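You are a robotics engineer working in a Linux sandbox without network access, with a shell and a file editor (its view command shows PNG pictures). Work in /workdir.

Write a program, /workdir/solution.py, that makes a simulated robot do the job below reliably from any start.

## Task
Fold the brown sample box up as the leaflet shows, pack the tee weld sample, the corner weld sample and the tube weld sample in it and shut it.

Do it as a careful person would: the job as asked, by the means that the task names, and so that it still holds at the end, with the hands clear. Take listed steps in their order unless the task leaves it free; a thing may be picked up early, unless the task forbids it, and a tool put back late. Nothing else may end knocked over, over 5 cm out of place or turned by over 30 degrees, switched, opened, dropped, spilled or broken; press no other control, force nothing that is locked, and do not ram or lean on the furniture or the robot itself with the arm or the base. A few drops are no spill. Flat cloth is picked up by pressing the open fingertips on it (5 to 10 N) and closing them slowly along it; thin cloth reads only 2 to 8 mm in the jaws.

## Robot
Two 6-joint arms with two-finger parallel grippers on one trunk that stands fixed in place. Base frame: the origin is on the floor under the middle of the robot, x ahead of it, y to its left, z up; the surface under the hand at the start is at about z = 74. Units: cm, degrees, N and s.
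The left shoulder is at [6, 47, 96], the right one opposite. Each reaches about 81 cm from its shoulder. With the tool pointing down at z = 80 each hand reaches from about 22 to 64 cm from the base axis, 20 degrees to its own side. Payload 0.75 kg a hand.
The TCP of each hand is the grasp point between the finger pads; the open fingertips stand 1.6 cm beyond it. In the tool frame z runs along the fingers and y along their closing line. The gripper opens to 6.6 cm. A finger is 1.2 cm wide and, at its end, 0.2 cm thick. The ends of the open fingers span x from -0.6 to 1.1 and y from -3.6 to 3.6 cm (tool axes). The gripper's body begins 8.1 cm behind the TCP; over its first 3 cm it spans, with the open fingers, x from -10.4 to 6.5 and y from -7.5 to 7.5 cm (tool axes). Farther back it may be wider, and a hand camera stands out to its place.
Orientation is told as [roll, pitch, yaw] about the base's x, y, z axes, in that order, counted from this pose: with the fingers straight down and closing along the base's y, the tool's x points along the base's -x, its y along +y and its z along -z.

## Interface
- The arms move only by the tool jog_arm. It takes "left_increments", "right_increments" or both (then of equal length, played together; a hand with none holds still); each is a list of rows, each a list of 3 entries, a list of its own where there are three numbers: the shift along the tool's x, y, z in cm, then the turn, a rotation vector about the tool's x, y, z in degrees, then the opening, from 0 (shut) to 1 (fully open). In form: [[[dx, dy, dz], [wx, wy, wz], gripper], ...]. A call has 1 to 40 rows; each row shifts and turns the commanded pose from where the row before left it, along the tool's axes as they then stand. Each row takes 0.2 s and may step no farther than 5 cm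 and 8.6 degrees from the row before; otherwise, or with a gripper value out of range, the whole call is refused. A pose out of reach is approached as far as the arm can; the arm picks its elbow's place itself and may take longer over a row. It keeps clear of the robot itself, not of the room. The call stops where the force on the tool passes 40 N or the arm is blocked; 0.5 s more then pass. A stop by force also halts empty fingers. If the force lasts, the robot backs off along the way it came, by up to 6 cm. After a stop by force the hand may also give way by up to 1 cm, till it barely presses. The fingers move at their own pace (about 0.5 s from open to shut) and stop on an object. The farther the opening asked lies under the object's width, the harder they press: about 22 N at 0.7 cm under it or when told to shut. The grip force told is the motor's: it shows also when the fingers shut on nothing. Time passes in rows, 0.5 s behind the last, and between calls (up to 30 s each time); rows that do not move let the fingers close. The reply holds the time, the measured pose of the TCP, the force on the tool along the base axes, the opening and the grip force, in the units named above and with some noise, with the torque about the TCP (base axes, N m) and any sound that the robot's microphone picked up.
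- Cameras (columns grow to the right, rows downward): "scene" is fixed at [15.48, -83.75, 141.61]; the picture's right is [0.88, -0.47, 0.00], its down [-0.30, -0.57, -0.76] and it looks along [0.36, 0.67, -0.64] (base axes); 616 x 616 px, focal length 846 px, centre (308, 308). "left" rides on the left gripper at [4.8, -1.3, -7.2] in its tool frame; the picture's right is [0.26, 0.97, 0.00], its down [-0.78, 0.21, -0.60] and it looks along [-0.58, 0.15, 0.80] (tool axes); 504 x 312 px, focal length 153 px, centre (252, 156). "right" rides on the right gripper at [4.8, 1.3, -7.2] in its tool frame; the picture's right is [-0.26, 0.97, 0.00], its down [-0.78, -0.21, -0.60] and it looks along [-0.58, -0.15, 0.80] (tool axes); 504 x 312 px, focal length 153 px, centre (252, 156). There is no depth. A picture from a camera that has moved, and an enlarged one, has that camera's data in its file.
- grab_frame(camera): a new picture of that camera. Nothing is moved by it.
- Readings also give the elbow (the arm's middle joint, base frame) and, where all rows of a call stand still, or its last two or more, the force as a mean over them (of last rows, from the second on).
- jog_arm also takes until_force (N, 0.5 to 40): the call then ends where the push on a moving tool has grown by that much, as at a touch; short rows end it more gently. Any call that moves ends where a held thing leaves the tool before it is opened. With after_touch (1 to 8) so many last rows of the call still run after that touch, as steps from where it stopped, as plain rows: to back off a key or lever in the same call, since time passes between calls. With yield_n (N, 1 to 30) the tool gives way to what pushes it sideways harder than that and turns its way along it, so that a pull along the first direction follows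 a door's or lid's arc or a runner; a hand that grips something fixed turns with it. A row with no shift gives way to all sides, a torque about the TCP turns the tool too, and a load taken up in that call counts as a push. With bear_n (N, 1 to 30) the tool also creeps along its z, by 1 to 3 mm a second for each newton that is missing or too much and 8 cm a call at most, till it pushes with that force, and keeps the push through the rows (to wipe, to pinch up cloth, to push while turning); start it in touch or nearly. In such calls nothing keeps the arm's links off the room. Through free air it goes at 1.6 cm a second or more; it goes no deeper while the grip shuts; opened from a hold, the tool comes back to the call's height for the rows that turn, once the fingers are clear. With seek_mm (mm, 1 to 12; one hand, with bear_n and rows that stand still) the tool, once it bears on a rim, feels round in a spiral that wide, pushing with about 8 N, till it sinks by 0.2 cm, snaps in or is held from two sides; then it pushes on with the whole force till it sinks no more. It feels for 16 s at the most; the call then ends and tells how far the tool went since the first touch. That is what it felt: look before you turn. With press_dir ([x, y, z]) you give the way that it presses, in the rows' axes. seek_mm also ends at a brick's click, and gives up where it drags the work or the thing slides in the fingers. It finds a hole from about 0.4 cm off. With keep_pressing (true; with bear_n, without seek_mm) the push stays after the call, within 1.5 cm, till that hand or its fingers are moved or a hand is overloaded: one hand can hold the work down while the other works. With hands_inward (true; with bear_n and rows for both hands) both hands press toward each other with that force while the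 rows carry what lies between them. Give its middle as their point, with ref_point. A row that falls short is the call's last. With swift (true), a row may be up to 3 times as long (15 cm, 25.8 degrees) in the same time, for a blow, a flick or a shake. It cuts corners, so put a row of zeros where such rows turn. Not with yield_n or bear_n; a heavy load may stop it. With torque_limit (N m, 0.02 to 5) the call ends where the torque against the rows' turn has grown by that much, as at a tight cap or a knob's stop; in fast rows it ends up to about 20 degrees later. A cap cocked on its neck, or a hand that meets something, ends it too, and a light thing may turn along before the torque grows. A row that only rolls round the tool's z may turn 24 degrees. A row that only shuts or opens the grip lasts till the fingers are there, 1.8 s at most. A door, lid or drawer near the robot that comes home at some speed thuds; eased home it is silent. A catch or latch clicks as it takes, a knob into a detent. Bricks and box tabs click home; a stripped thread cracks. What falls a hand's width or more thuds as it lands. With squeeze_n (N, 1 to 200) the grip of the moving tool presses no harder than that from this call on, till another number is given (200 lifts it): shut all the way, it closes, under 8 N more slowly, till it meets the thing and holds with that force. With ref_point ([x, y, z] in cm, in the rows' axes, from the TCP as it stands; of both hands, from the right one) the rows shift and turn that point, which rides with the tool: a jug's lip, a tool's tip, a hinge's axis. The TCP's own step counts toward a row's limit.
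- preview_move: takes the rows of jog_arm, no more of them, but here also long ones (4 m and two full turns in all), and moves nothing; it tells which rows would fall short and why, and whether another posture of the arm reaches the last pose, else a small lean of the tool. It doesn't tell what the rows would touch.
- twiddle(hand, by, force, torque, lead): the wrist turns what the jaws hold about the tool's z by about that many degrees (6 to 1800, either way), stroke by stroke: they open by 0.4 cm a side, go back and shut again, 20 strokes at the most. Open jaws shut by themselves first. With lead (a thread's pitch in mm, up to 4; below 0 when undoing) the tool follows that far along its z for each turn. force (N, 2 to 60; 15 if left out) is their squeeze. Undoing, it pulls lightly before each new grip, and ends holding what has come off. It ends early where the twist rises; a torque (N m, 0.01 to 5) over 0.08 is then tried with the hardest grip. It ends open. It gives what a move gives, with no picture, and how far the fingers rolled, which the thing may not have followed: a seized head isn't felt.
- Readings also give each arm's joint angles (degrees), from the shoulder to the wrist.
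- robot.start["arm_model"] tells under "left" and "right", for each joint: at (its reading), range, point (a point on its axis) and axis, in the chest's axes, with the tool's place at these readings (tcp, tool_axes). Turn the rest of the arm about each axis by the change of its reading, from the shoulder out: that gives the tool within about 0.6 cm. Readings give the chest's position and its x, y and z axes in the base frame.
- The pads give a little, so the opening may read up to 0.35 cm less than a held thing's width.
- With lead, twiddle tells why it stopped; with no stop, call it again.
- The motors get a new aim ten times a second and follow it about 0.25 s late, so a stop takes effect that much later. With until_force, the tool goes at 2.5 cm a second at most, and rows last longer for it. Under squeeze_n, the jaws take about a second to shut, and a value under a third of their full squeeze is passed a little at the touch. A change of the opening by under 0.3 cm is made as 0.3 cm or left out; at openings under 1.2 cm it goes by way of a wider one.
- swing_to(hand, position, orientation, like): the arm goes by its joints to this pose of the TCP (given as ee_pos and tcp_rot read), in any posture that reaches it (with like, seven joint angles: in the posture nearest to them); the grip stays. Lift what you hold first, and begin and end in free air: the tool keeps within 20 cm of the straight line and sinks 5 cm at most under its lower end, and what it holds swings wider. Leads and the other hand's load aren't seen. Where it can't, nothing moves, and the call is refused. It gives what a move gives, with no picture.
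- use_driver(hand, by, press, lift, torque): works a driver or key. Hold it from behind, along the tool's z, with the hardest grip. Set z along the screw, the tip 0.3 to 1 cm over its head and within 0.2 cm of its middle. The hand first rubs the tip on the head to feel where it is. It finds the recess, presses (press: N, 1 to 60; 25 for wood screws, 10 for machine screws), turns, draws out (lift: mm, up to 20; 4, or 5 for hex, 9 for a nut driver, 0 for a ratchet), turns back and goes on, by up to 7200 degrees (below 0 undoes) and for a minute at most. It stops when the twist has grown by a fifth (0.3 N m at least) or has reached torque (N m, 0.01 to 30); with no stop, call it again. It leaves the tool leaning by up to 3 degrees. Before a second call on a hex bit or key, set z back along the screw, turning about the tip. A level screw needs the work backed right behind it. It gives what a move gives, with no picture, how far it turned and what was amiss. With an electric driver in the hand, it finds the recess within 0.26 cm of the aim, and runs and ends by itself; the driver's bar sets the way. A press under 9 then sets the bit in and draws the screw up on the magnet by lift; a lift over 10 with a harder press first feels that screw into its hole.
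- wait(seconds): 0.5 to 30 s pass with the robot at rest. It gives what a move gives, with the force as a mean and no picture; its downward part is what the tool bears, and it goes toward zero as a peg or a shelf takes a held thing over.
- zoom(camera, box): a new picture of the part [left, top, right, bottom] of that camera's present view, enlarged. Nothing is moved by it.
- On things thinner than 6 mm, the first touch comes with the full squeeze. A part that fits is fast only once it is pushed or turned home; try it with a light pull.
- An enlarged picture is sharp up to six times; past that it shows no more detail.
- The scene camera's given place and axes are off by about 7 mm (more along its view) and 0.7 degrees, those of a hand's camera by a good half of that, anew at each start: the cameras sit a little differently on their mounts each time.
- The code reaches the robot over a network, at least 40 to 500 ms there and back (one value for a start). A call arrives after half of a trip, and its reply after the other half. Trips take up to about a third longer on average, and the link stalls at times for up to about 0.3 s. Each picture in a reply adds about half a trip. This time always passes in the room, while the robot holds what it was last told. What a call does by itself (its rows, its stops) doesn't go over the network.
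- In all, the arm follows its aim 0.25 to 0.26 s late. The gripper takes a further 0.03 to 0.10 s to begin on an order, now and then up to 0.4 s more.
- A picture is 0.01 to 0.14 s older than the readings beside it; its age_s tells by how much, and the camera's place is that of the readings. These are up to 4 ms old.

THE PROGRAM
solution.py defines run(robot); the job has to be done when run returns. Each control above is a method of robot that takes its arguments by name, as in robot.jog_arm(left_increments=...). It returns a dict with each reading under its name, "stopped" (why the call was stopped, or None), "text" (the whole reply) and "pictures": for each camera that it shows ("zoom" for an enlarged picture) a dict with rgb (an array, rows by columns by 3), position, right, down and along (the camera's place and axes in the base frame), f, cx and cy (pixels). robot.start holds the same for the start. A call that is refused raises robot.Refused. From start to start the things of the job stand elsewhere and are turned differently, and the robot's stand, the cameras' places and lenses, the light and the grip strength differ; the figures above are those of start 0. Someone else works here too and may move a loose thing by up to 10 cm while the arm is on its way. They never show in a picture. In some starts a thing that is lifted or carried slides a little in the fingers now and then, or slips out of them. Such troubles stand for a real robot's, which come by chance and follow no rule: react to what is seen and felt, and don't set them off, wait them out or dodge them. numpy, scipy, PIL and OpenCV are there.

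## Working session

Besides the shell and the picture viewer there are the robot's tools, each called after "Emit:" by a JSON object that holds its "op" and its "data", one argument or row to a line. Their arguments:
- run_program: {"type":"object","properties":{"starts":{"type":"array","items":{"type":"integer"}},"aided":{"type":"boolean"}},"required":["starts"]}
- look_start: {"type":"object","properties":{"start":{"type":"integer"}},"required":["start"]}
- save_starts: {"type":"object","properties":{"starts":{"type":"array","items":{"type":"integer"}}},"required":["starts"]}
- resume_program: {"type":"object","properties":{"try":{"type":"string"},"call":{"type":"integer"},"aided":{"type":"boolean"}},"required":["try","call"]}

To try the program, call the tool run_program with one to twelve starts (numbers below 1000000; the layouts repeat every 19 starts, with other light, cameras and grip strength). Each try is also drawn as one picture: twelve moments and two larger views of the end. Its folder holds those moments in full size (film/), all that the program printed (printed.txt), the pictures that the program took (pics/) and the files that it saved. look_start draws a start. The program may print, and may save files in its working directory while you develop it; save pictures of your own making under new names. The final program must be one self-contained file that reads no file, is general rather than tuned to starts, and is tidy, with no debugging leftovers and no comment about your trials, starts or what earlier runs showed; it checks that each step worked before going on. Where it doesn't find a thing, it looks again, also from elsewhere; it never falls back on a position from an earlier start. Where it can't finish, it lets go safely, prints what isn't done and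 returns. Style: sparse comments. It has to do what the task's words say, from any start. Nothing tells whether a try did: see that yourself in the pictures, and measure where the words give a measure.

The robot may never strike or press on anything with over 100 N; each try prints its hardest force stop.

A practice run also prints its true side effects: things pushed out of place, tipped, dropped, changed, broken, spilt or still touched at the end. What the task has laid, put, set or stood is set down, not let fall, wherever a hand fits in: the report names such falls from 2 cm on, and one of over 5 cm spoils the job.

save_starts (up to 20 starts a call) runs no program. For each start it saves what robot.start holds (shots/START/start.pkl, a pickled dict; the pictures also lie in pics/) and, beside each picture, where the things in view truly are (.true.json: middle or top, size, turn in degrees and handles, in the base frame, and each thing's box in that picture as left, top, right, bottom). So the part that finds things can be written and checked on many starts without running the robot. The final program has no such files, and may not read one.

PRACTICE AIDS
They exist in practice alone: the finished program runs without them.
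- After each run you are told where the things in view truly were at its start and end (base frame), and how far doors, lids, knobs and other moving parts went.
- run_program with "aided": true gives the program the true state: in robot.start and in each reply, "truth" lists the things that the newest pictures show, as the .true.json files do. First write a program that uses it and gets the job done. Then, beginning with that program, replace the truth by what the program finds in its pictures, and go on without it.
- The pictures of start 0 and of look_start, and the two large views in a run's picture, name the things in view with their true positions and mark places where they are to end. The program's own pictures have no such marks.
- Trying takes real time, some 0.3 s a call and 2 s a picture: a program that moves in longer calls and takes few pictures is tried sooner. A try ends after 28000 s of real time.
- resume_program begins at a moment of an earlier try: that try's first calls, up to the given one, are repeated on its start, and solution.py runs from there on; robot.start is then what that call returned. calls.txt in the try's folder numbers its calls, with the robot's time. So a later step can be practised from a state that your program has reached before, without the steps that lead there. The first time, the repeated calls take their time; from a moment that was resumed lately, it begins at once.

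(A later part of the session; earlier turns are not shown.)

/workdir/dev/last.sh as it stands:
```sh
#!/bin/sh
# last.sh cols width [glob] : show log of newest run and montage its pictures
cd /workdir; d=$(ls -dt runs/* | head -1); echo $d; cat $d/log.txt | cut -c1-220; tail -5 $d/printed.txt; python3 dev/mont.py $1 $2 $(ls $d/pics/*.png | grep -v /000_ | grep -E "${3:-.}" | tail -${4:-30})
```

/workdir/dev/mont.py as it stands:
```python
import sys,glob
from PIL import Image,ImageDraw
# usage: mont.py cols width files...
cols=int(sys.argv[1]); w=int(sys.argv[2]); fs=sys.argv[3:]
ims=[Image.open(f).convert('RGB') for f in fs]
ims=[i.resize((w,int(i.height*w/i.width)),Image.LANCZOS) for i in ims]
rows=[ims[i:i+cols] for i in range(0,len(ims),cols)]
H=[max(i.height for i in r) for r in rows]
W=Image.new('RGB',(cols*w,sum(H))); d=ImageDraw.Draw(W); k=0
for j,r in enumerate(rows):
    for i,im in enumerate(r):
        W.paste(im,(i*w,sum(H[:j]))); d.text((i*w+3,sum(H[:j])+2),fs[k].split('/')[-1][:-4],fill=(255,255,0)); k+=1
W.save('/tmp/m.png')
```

```bash
cd /workdir; dev/last.sh 5 380 zoom 20
```

```text
runs/064_start8
share left 7 1.13
relook ['left'] [-0.14 -0.06 -0.95] 127 30 {}
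SNAP 237 t=379.3 gripped ls=89 lfe=90 rfe=90 lbe=81 rbe=92 fw=89 wt=80 iw=99 box=[36.7, -2.1]-33 err [-0.7 -0.1 -0.9]
   l [-8.77  3.27  1.61] want [-9.15  3.    1.6 ] F [-11.71  10.8    4.1 ] g 0.19
SNAP 240 t=391.8 peak ls=89 lfe=90 lbe=89 rbe=92 fw=89 wt=80 iw=99 bw=86 lid=10 box=[40.7, 3.3]-33 TILT 97 err [-4.7 -5.5 -0.9]
   l [-8.62  7.4   2.95] want [-9.15  7.37  2.78] F [-6.04 -1.05  5.  ] g 0.19
SNAP 242 t=397.4 down ls=89 lfe=90 rfe=90 lbe=89 rbe=92 fw=89 wt=80 iw=99 bw=42 lid=1 box=[36.7, -2.1]-33 TILT 1 err [-0.7 -0.1 -0.9]
   l [-8.74  3.3   1.63] want [-9.15  3.    1.6 ] F [-12.18   9.53   5.8 ] g 0.19
relook ('left', 'right') [ 0.59 -0.46  0.25] 384 5 {'back': 43, 'lid': 0}
SNAP 247 t=400.5 rest ls=89 rfe=90 lbe=89 rbe=92 fw=89 wt=80 iw=99 bw=42 box=[36.7, -2.1]-33 err [-0.1 -0.6 -0.6]
CHECKPOINT back call 247 t 400.5
relook ['right'] [ 0.2  -0.07  0.08] 97 8 {}
relook ('left', 'right') [ 0.19 -0.13 -0.45] 203 61 {}
SNAP 256 t=416.4 carried ls=89 rs=92 lbe=89 rbe=92 fw=89 wt=80 iw=99 bw=42 box=[32.2, 7.4]-17 err [-0.  -0.5 -0.5]
CHECKPOINT placed call 256 t 416.4
share left 3 margin 2.16 hold [ 9.15 -2.    1.7 ] [ 0.   -0.34  0.94] [0.   0.94 0.34]
(-1, 24)
relook ('left', 'right') [-0.1   0.15 -0.45] 204 18 {'back': 40, 'lid': 1}
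SNAP 263 t=428.8 0 rs=91 lbe=89 rbe=92 fw=89 wt=80 iw=99 bw=41 box=[32.4, 7.6]-18 TILT 1 err [-0.1 -0.2  0.1]
   l [-10.68  18.21   6.49] want [-10.59  18.14   6.47] F [-0.23 -1.23  2.7 ] g 0.0
SNAP 265 t=433.7 1 ls=89 rs=92 lbe=89 rbe=92 fw=89 wt=80 iw=99 lid=36 lw=1 fl=-1 box=[32.3, 7.4]-16 TILT 1 err [-0.1  0.1 -1.9]
   l [-8.57  5.67  9.14] want [-8.7   5.38  9.  ] F [-5.85  7.04  0.9 ] g 4.62
SNAP 267 t=436.7 2 ls=89 rs=91 lbe=89 rbe=92 fw=89 wt=80 iw=99 lid=38 lw=1 fl=-1 box=[32.3, 7.4]-16 err [-0.1  0.1 -1.9]
   l [-7.63  4.21  8.72] want [-7.87  3.91  8.62] F [-5.9   7.87  1.6 ] g 4.02
SNAP 269 t=441.3 3 rs=91 lbe=89 rbe=92 fw=89 wt=80 iw=99 bw=71 lid=34 lw=1 fl=-1 box=[32.3, 7.5]-17 err [-0.   0.  -0.9]
   l [-6.38  6.44  9.02] want [-6.5   6.13  8.94] F [ 6.73 -7.49 -3.3 ] g 0.0
SNAP 271 t=445.9 4 rs=91 lbe=89 rbe=92 fw=89 wt=80 iw=99 bw=52 lid=24 lw=2 fl=-1 box=[32.3, 7.6]-17 err [-0.1 -0.  -0.9]
   l [-13.11   8.09  10.53] want [-13.12   8.01  10.62] F [ 7.37 -2.98 -3.8 ] g 4.94
relook ('left', 'right') [-0.1  -0.45  0.02] 153 86 {'back': 52, 'lid': 11, ('wing', -1): 104}
CHECKPOINT w1 call 273 t 445.9
share left 0 margin 1.16 hold [-5.  -5.3  1.7] [-0. -0.  1.] [-1.  0.  0.]
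(1, 24)
relook ('left', 'right') [-0.62 -0.72  6.21] 231 56 {'back': 40, 'lid': 24}
SNAP 281 t=458.0 0 ls=89 lfe=90 lbe=89 rbe=92 fw=90 wt=80 iw=100 bw=46 lid=24 fl=-1 box=[31.5, 6.7]-11 err [-0.1 -0.4 -0.7]
   l [10.53 15.14  8.55] want [10.62 15.33  8.59] F [ 3.01 -0.71  3.9 ] g 0.0
SNAP 283 t=462.0 1 ls=89 rs=91 lfe=90 lbe=89 rbe=92 fw=90 wt=81 iw=100 lid=33 rw=2 fl=-1 box=[30.9, 7.0]-11 err [-0.1 -0.4 -0.7]
   l [9.62 5.34 9.32] want [9.47 5.24 9.  ] F [10.58 -5.27 -0.8 ] g 4.62
SNAP 285 t=465.1 2 ls=89 rs=91 lfe=90 lbe=89 rbe=92 fw=90 wt=81 iw=100 lid=34 rw=-1 fl=-1 box=[30.6, 7.2]-10 err [-0.1 -0.5 -1.7]
   l [8.34 3.85 8.8 ] want [8.15 3.84 8.62] F [-12.83  10.73   1.6 ] g 3.92
SNAP 287 t=469.7 3 ls=89 rs=91 lfe=90 lbe=89 rbe=92 fw=90 wt=81 iw=100 lid=24 rw=-1 fl=-1 box=[30.6, 7.2]-11 err [-0.  -0.5 -0.7]
   l [6.84 6.47 9.07] want [6.43 6.15 8.94] F [11.71 -7.28 -2.3 ] g 0.32
SNAP 289 t=474.3 4 ls=89 rs=91 lfe=90 lbe=89 rbe=92 fw=90 wt=81 iw=100 bw=56 fl=-1 box=[30.8, 7.1]-11 err [-0.2 -0.4 -0.7]
   l [13.    7.92 10.7 ] want [13.16  8.06 10.62] F [-14.2    4.01   0.  ] g 5.0
relook ('left', 'right') [ 0.   -0.11 -0.16] 168 22 {'back': 51, 'lid': 10, ('wing', 1): 113}
CHECKPOINT w2 call 291 t 474.3
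share left 30 margin 2.55 hold [ 5.  -5.3  1.7] [-0. -0.  1.] [-1.  0.  0.]
(-3, -1, 0, 50)
relook ('left', 'right') [-0.56 -0.08 -5.81] 89 154 {'back': 46, 'lid': 4}
SNAP 299 t=487.9 0 ls=89 rs=91 rbe=92 fw=90 wt=80 iw=100 bw=48 lid=25 lw=1 fl=-1 box=[30.7, 6.8]-17 err [-0.7 -0.2 -0.6]
   l [-2.99 15.22 11.94] want [-3.   15.25 11.74] F [1.39 0.23 4.2 ] g 5.0
SNAP 301 t=494.3 1 rs=91 lbe=89 rbe=92 fw=90 wt=80 iw=100 bw=5 lid=93 lw=1 fl=4 box=[30.8, 6.8]-17 err [-0.8 -0.2 -0.6]
   l [-2.33 15.86 10.2 ] want [-3.01 16.46  9.09] F [-4.4   4.27 12.7 ] g 0.0
SNAP 303 t=498.9 2 ls=89 rs=91 lbe=89 rbe=91 fw=90 wt=80 iw=100 bw=28 lid=50 lw=1 fl=2 box=[30.8, 6.8]-17 err [-0.8 -0.2 -0.6]
   l [-2.88 15.04 17.04] want [-3.01 14.95 16.83] F [-0.78  0.8  -5.6 ] g 4.02
relook ('left', 'right') [ 0.14 -0.06  0.06] 31 178 {'back': 46, 'lid': 4, 'flap': 52}
CHECKPOINT twist call 305 t 498.9
share left 15 margin 1.29 hold [ 9.15 -2.    1.7 ] [ 0.   -0.34  0.94] [-0.   -0.94 -0.34]
(-3, -1, 0)
relook ('left', 'right') [ 0.49  0.24 -2.45] 123 225 {'back': 51, 'lid': 8, 'flap': 52}
SNAP 313 t=511.0 0 rs=91 lbe=89 rbe=91 fw=89 wt=80 iw=99 bw=28 lid=50 lw=1 fl=2 box=[31.0, 7.3]-20 err [-0.2 -0.3 -0. ]
   l [-3.07 13.32 11.47] want [-3.01 13.59 11.41] F [1.4  0.83 3.6 ] g 6.59
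SNAP 315 t=515.8 1 rs=91 lbe=89 rbe=91 fw=89 wt=80 iw=99 bw=53 lid=70 lw=1 fl=1 box=[30.9, 7.3]-19 err [-0.1 -0.2 -1. ]
   l [-2.88  0.98 12.82] want [-2.99  1.09 12.65] F [-7.22  4.61  1.7 ] g 4.62
SNAP 317 t=521.2 2 rs=91 lbe=89 rbe=91 fw=89 wt=80 iw=99 bw=32 lid=75 lw=1 fl=-8 box=[31.0, 7.4]-19 err [-0.1 -0.3 -1. ]
   l [-2.86  5.83 12.15] want [-3.02  5.85 11.82] F [-5.07  4.86  1.3 ] g 0.24
SNAP 319 t=526.2 3 rs=91 lfe=90 rbe=91 fw=89 wt=80 iw=99 bw=22 lid=49 lw=1 fl=-1 box=[31.0, 7.4]-19 err [-0.1 -0.3 -1. ]
   l [-2.94 10.8  17.79] want [-3.   11.05 17.72] F [-1.01 -0.15 -6.3 ] g 6.59
relook ('left', 'right') [-0.35 -0.09  0.11] 124 79 {'back': 49, 'lid': 7, 'flap': 86}
CHECKPOINT flap call 321 t 526.2
share left 5 3.0
relook ('left', 'right') [-0.21  0.1   0.06] 126 107 {'back': 49, 'lid': 5}
SNAP 328 t=540.0 0 rs=91 lbe=89 rbe=91 fw=89 wt=80 iw=99 bw=48 lid=67 lw=1 fl=-1 box=[31.0, 7.5]-19 err [-0.7 -0.4 -0.9]
   l [0.1  6.76 7.21] want [0.   7.57 6.99] F [-8.05  5.49  2.2 ] g 0.0
SNAP 330 t=542.9 1 rfe=90 lbe=89 rbe=91 fw=89 wt=80 iw=99 bw=72 lid=74 lw=1 fl=-1 box=[30.9, 7.6]-19 TILT 2 err [-0.6 -0.5 -0.9]
   l [-0.    3.23  6.79] want [-0.    3.82  6.7 ] F [-7.02  6.18  2.4 ] g 0.0
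SNAP 332 t=544.5 2 rs=91 lbe=89 rbe=91 fw=89 wt=80 iw=99 bw=76 lid=78 lw=1 fl=-1 box=[30.9, 7.6]-19 err [-0.6 -0.5 -0.9]
   l [-0.15  2.34  6.19] want [-0.    2.84  6.17] F [-9.06  8.    2.4 ] g 0.0
SNAP 334 t=546.3 3 rs=91 lbe=89 rbe=91 fw=89 wt=80 iw=99 bw=78 lid=84 lw=1 fl=-6 box=[31.1, 7.5]-19 err [-0.8 -0.4 -0.9]
   l [0.11 1.83 5.67] want [0.   1.46 5.74] F [-10.47  11.32   5.4 ] g 0.0
SNAP 336 t=548.3 4 rs=91 lbe=89 rbe=91 fw=89 wt=80 iw=99 bw=75 lid=90 lw=1 fl=-8 box=[31.8, 6.8]-18 err [-1.5  0.3 -1.9]
   l [1.19 1.29 5.42] want [ 0.   -0.74  5.26] F [-12.7   20.72   7.9 ] g 0.0
stopped: stopped in row 5 (left hand): the force on the tool passed its limit at 42 N (the readings are from after the stop) (hand on the other arm); the commanded pose is now the measured one
TROUBLE a hand was stopped
SNAP 338 t=550.1  rs=91 lbe=89 rbe=91 fw=89 wt=80 iw=99 bw=73 lid=96 lw=-3 rw=-3 fl=-5 box=[32.6, 6.3]-17 err [-2.3  0.8 -2.9]
   l [2.09 1.13 5.1 ] want [2.09 1.13 5.1 ] F [ 7.96 -4.67  3.1 ] g 0.97 r [ 2.18 -7.23  0.08] want [ 2.18 -7.23  0.08] F [ 0.67 -1.56  3.1 ] g 0.0
```

View /tmp/m.png

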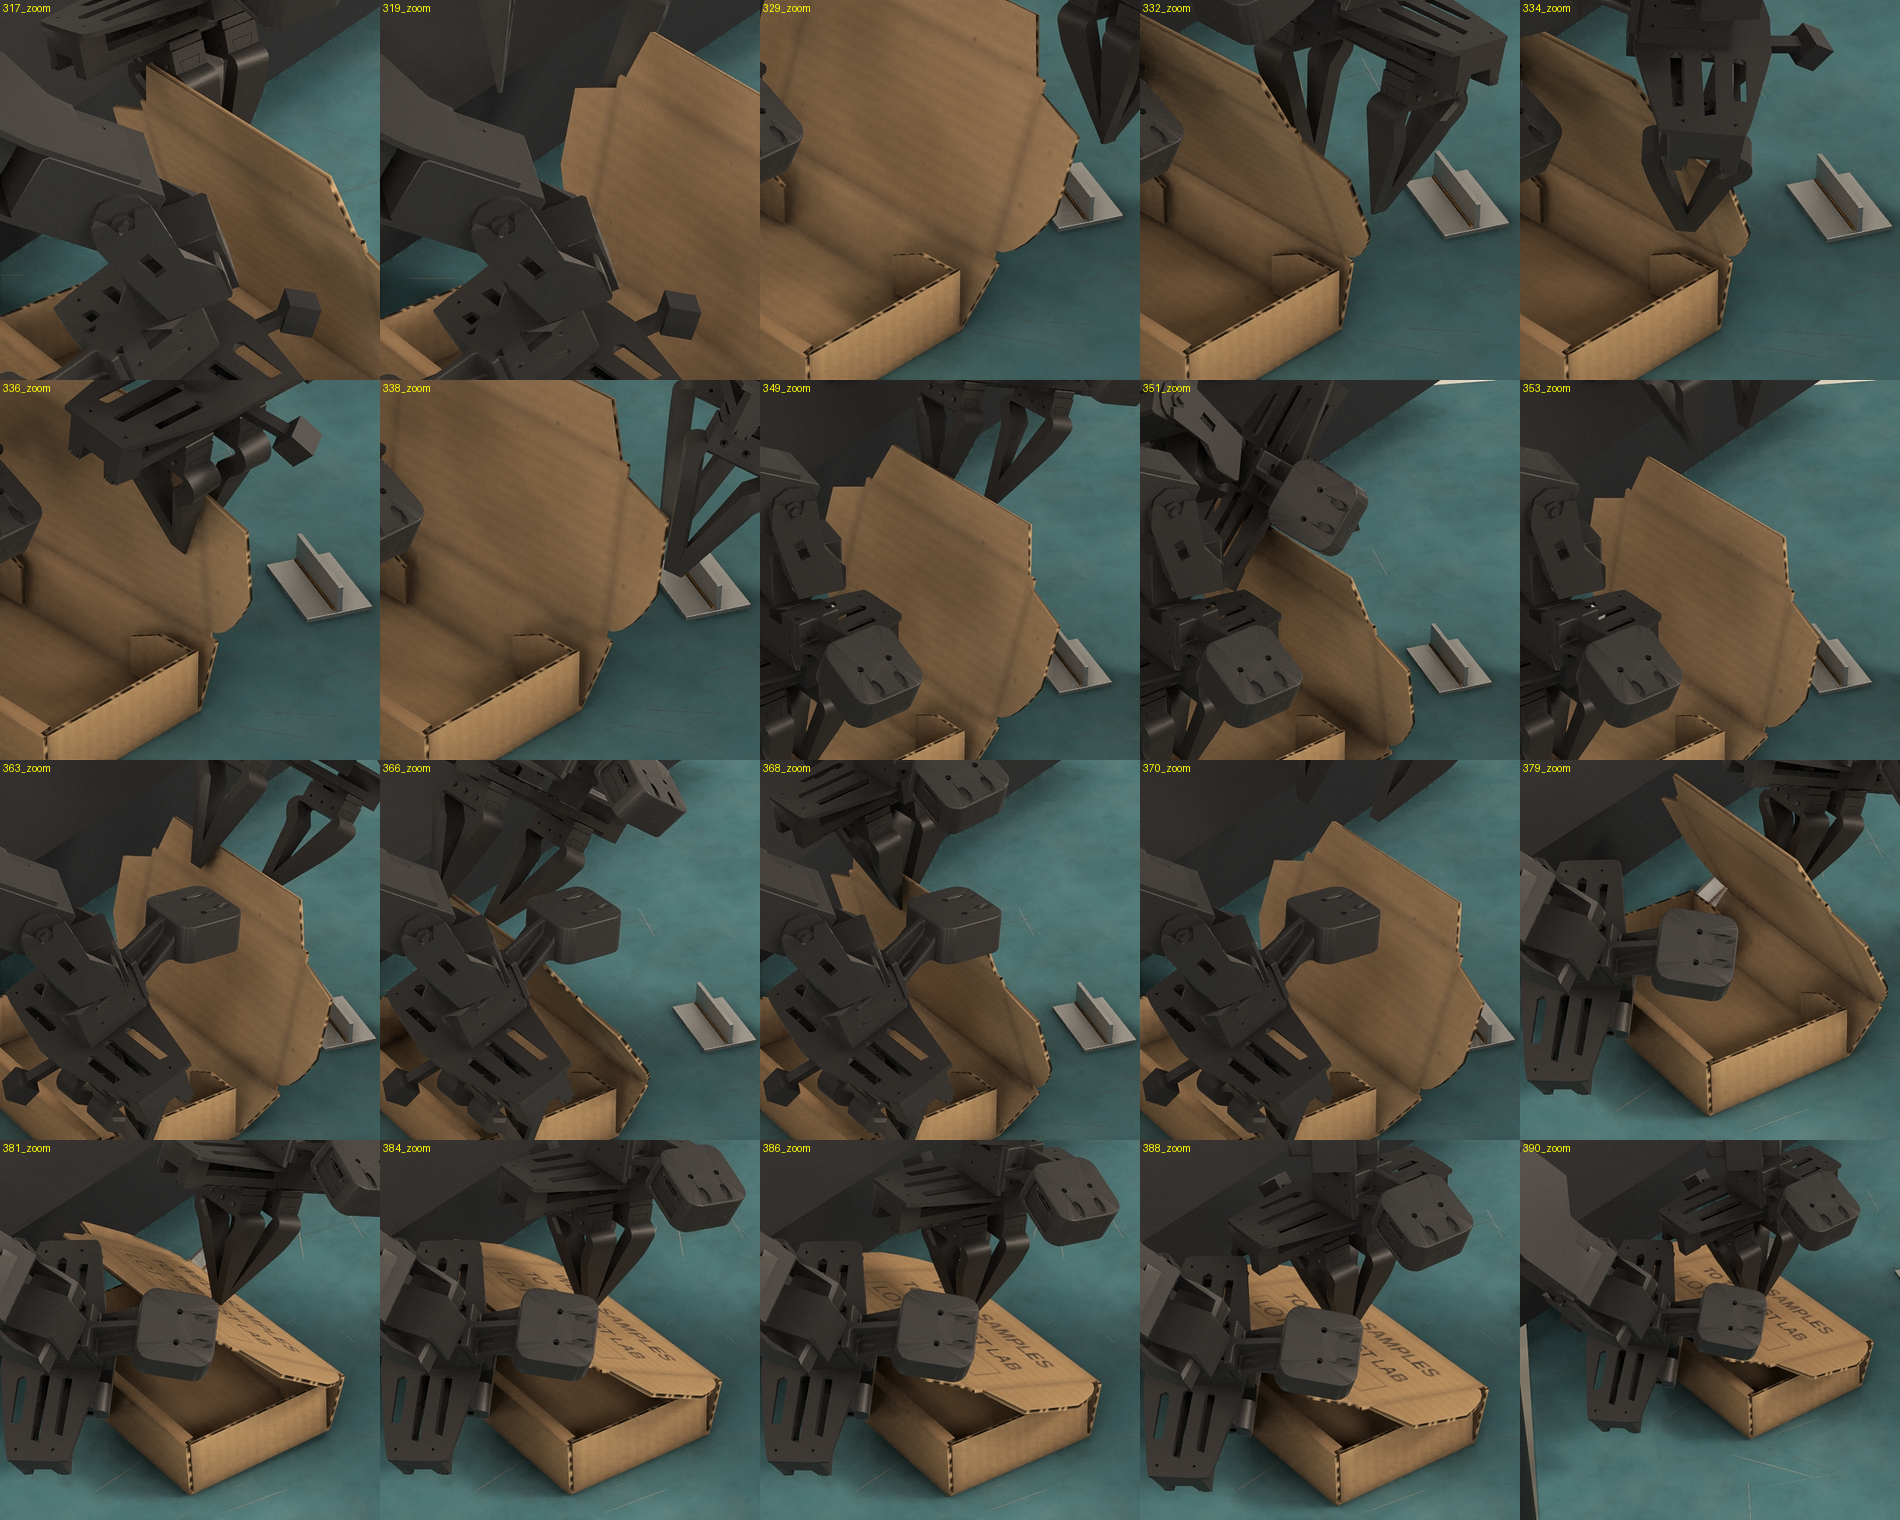

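```bash
cd /workdir; python3 dev/mont.py 4 470 $(ls runs/064_start8/pics/*zoom.png | sed -n 2,13p); cp /tmp/m.png /tmp/m2.png; dev/last.sh 5 380 zoom 20 >/dev/null
```

```text
(no output)
```

View /tmp/m2.png

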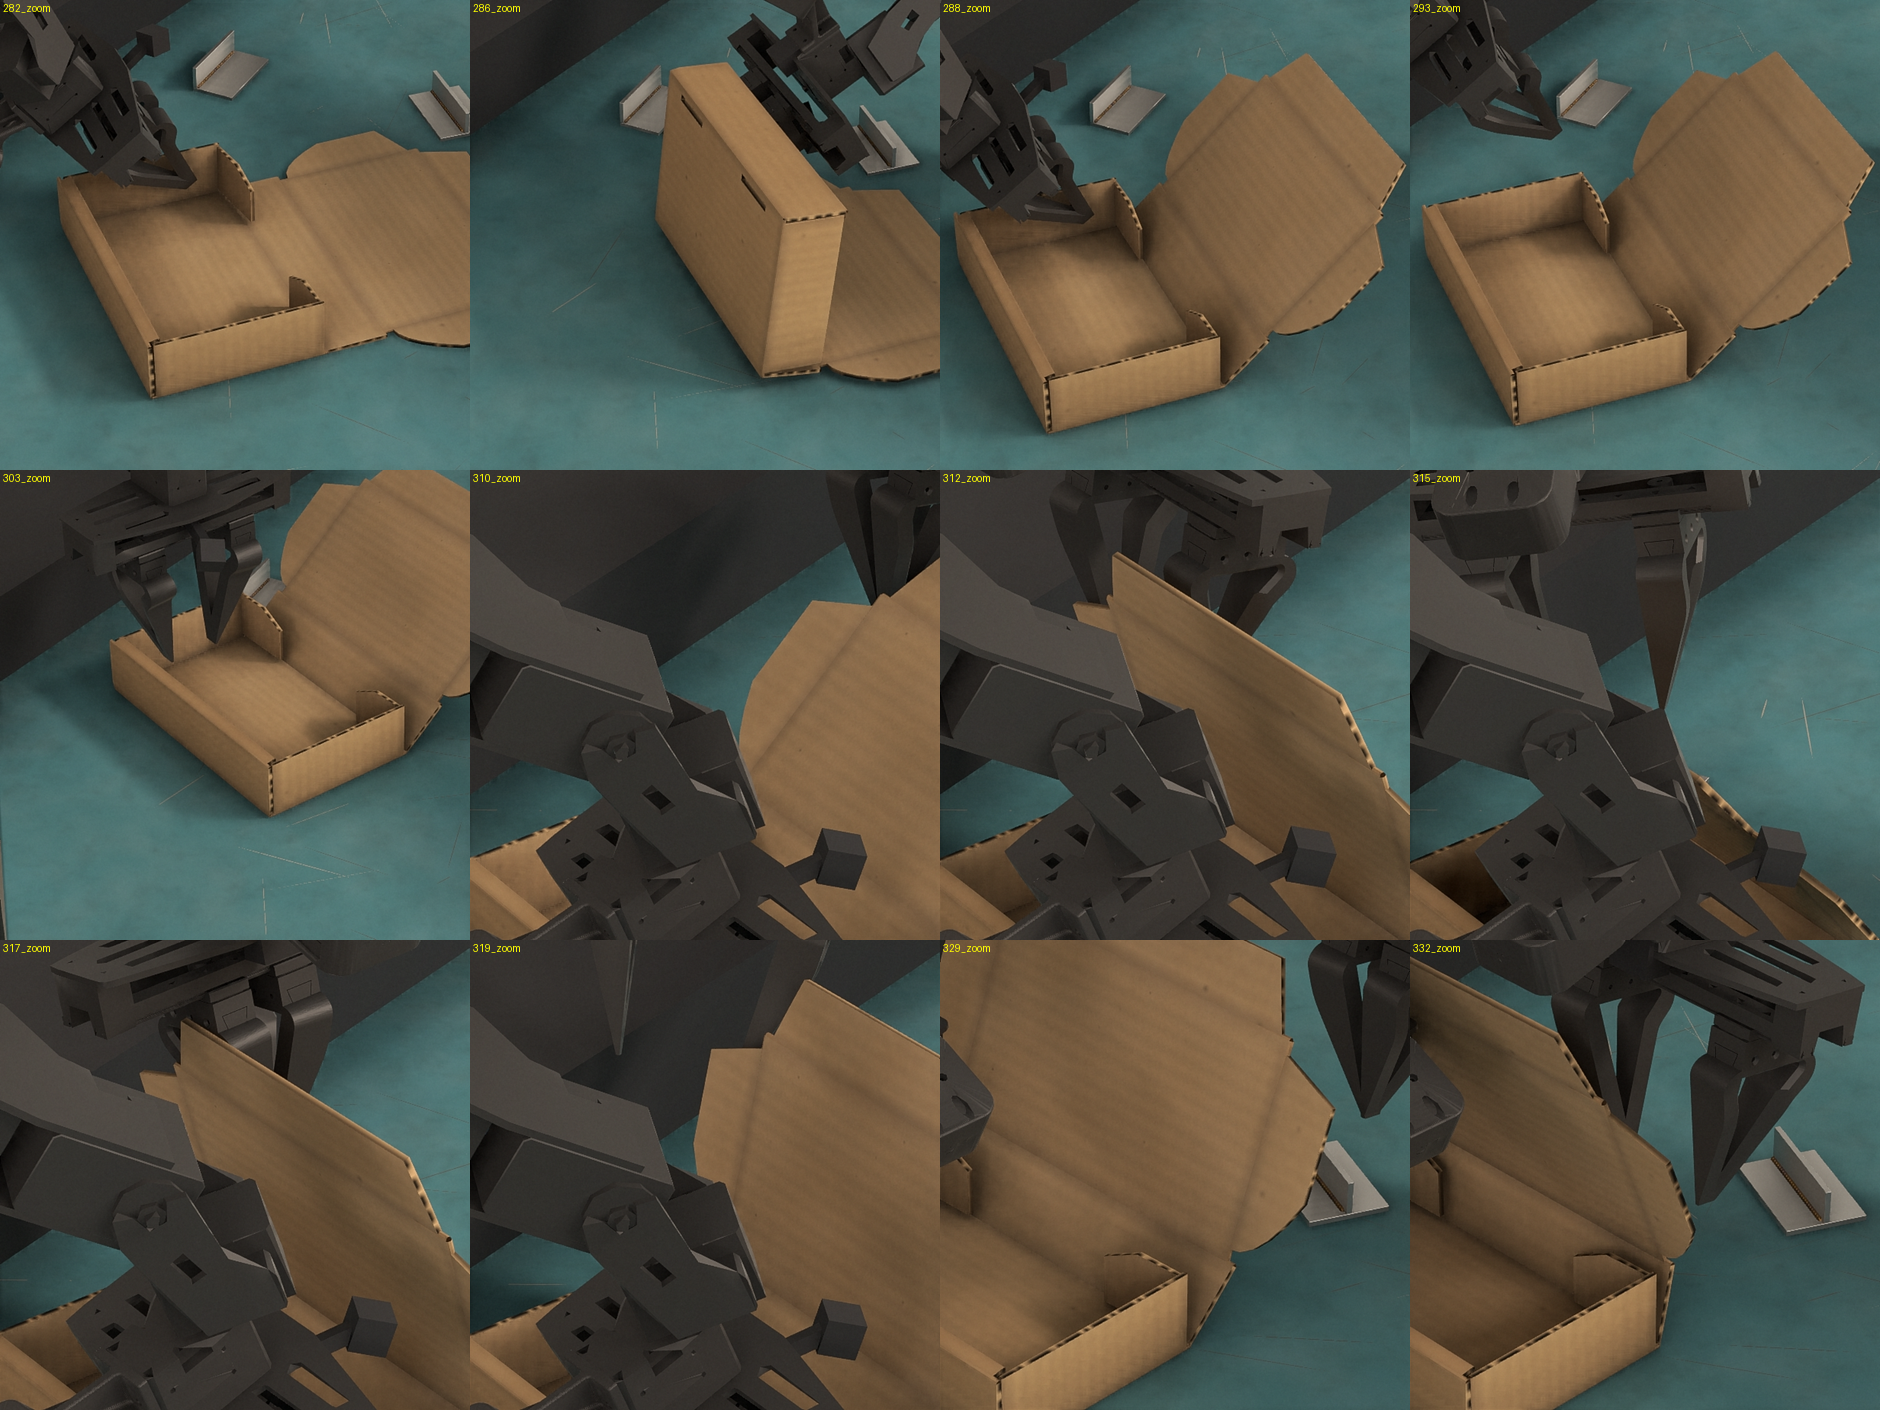

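```bash
cd /workdir
cp src/g_lid.py dev/g_lid_air.py; sed -n '/^def guard/,$p' runs/060_start8/solution.py | grep -v '^STATE' | tail -n +10; cat runs/060_start8/log.txt | cut -c1-200
```

```text
def carry(self,hand,target,x=0,flip=1):
    self.let_go()
    R=tool(90*flip-90,0,0)
    self.travel(**{OTHER[hand]:self.aside(OTHER[hand])})
    self.hover(**{hand:(vec(x,-5.3,7),R,0.5)})
    self.relook([hand])
    self.go(**{hand:[(vec(x,-5.3,1.6),R,0.5),(None,None,0)]},rest=3,step=1)
    start=self.box; change=np.r_[target[:2]-start.place[:2],wrap(target[2]-start.place[2])]
    boxes=[Box(start.place+change*t) for t in np.linspace(0,1,9)]
    self.rig.move({hand:[(b.world((x,-5.3,1.6)),b.axes@R) for b in boxes]},step=1,spin=4,rest=2)
    self.box=Box(target,start.angles)
    self.go(**{hand:[(None,None,.5),(None,),(None,),(vec(x,-5.3,8),)]})
    self.relook(HANDS); snap(self,tag='carried')
def table_way(plane,reach,peak):
    way = [plane.finger(reach + 0.5, plane.floor, 8, SPAN)]
    for a, below, force in ((7, 0.4, 2), (14, 0.55, 3), (22, 0.7, 3), (32, .8, 3), (45, .9, 2.8), (60, .9, 2.2), (75, .9, 2)):
        way.append(plane.finger(reach * cos(a) + 0.15 * sin(a) - 0.14 * below, plane.floor + reach * sin(a) - below, 8, SPAN, (-force, 0)))
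    return way + [plane.on_arc(2.1, a, 8, SPAN, 0, 3, 0, -0.15) for a in np.linspace(90,peak,6)]
def crease(self,name,origins,outward,reach,spots,peak=172,hold_s=3):
    planes = [Plane(o, outward, flip, tilt) for o in origins for flip in (1, -1) for tilt in (0, 10, -10, 20, -20)]
    hand, i, hold = self.share([(table_way(p,reach,peak), abs(p.tilt) / 25) for p in planes], self.tip_holds(spots, outward+180))
    plane=planes[i]
    self.set_up(hand, plane.finger(reach + 0.5, 5, 8, SPAN)[:3], hold)
    self.pick_edge(hand, plane, reach, 48, 7)
    way=table_way(plane,reach,peak)
    self.go(**{hand: way[0]}, step=0.6)
    self.go(**{hand: way[1:]}, step=0.5)
    self.go(**{hand: plane.on_arc(2.1, peak, 8, SPAN, 0, 12, 0, -0.15)},rest=5*hold_s)
    snap(self,(*plane.origin[:2],2),10,'peak'); where(self)
    self.go(**{hand: [plane.on_arc(2.3, a, 8, SPAN, 0, 0, 0, -0.15) for a in (150,130, 110, 90)] + [plane.finger(2, z, 8, SPAN) for z in (3.5, 7)]})
    self.box=self.box.bent({name:92}); self.relook(HANDS,{name:12}); snap(self,(*plane.origin[:2],2),10,'rest')
@guard
def run(j):
    carry(j,'right',vec(36,-13,-20)); save(j,'carried')
    crease(j,'flap',[(x,FLAP_Y) for x in (-4,0,4)],90,3.03,[(x,y) for x in(-6,6) for y in (12,16)]); save(j,'flap')
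    for s in (1,-1):
        crease(j,('wing',s),[(s*WING_X,15.5)],90-90*s,3.06,[(-s*x,y) for x in(3,5) for y in (12,15)]); save(j,'wing%d'%s)
relook ['right'] [ 0.23 -0.05  0.02] 117 6 {}
relook ('left', 'right') [-0.17  0.02  0.59] 216 9 {}
SNAP 231 t=371.5 carried ls=89 rs=92 lfe=90 rfe=90 lbe=81 rbe=92 fw=89 wt=80 iw=99 box=[36.0, -12.4]-20 err [-0.2 -0.6  0.6]
CHECKPOINT carried call 231 t 371.5
share left 7 margin 3 hold [ 6.   12.    0.52] [ 0.22 -0.38  0.9 ] [-0.29 -0.9  -0.31]
relook ('left', 'right') [-0.29  0.04 -0.84] 133 16 {}
table 0.15 0.5 edge [2.61 0.16]
off [-1.39  1.09] rs=92 rfe=90 lbe=81 rbe=92 wt=80 iw=99 lw=1 rw=1 box=[37.6, -14.8]-9
lifted [-1.84  2.68] 2.25 rs=92 rfe=90 lbe=81 rbe=92 wt=80 iw=99 lw=1 rw=1 box=[37.6, -14.8]-9
SNAP 248 t=401.0 peak ls=89 rs=92 rfe=90 lbe=81 rbe=92 iw=99 lw=1 rw=1 box=[37.6, -14.8]-9 err [ -2.1   1.  -11.3]
   l [-4.59 13.92  0.86] want [-4.  14.5  0.8] F [ 5.86 -3.17 14.6 ] g 6.53 r [ 5.98 11.93  0.25] want [ 5.72 12.82  0.52] F [-0.46  1.54 27.1 ] g 0.0
relook ('left', 'right') [0.73 0.3  1.29] 16 135 {'flap': 82}
SNAP 252 t=404.4 rest rs=92 rfe=90 lbe=81 rbe=92 wt=80 iw=99 lw=1 rw=1 box=[37.6, -14.8]-9 err [ -1.4   1.3 -10. ]
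CHECKPOINT flap call 252 t 404.4
share right 3 margin 1.58 hold [-5.   15.    0.62] [-0.32  0.56  0.77] [-0.38  0.66 -0.64]
relook ('left', 'right') [ 1.3  -0.64  9.58] 143 150 {}
table 0.19 0.5 edge [3.05 0.22]
off [2.97 1.1 ] ls=89 rs=92 lfe=90 rfe=90 lbe=81 rbe=92 lw=1 rw=17 box=[37.3, -14.9]-10
lifted [-3.35  2.9 ] 2.27 ls=89 rs=92 lfe=90 lbe=81 rbe=92 iw=99 lw=1 rw=28 box=[37.3, -14.9]-10
SNAP 270 t=436.8 peak ls=89 rs=92 rfe=90 lbe=81 rbe=92 iw=99 lw=1 rw=172 box=[37.2, -14.9]-10 err [0.2 0.6 0.6]
   l [-5.03 15.03  0.53] want [-4.83 15.14  0.62] F [-2.58  0.89 18.3 ] g 0.0 r [ 3.22 15.46  0.97] want [ 3.4  15.51  0.88] F [ 2.14  0.56 15.7 ] g 6.59
relook ('left', 'right') [-0.13  0.57 -0.4 ] 149 235 {('wing', 1): 91}
SNAP 274 t=440.3 rest ls=89 rs=92 lfe=90 lbe=81 rbe=92 iw=99 lw=1 rw=101 box=[37.2, -14.9]-10 err [0.  1.2 0.2]
CHECKPOINT wing1 call 274 t 440.3
share left 1 margin 2.92 hold [ 5.   12.    0.52] [ 0.22 -0.38  0.9 ] [-0.29 -0.9  -0.31]
relook ('left', 'right') [-0.14 -1.58  0.75] 50 97 {}
table 0.2 0.5 edge [2.99 0.14]
off [-0.83  1.28] rs=92 rfe=90 lbe=81 rbe=92 wt=80 iw=99 rw=101 fl=1 box=[37.7, -15.9]-16
lifted [-1.84  2.79] 2.27 ls=89 rs=92 rfe=90 lbe=81 rbe=92 iw=99 rw=101 fl=1 box=[37.7, -15.9]-16
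SNAP 292 t=473.9 peak ls=88 rs=91 rfe=90 lbe=81 rbe=92 iw=99 rw=101 fl=1 box=[37.7, -15.9]-16 err [ 1.  -1.4  7. ]
   l [-2.7  16.27  0.83] want [-3.4 15.5  0.8] F [ 1.97 -2.83 17.1 ] g 6.56 r [ 4.91 12.09  0.24] want [ 3.09 13.71  0.52] F [ 2.89  4.1  22.8 ] g 0.0
relook ('left', 'right') [-1.12  0.26 -2.92] 28 89 {('wing', -1): 93}
SNAP 296 t=477.4 rest ls=88 rs=91 rfe=90 lbe=81 rbe=92 iw=99 rw=101 fl=1 box=[37.7, -15.9]-16 err [-0.2 -1.1  4.1]
CHECKPOINT wing-1 call 296 t 477.4
```

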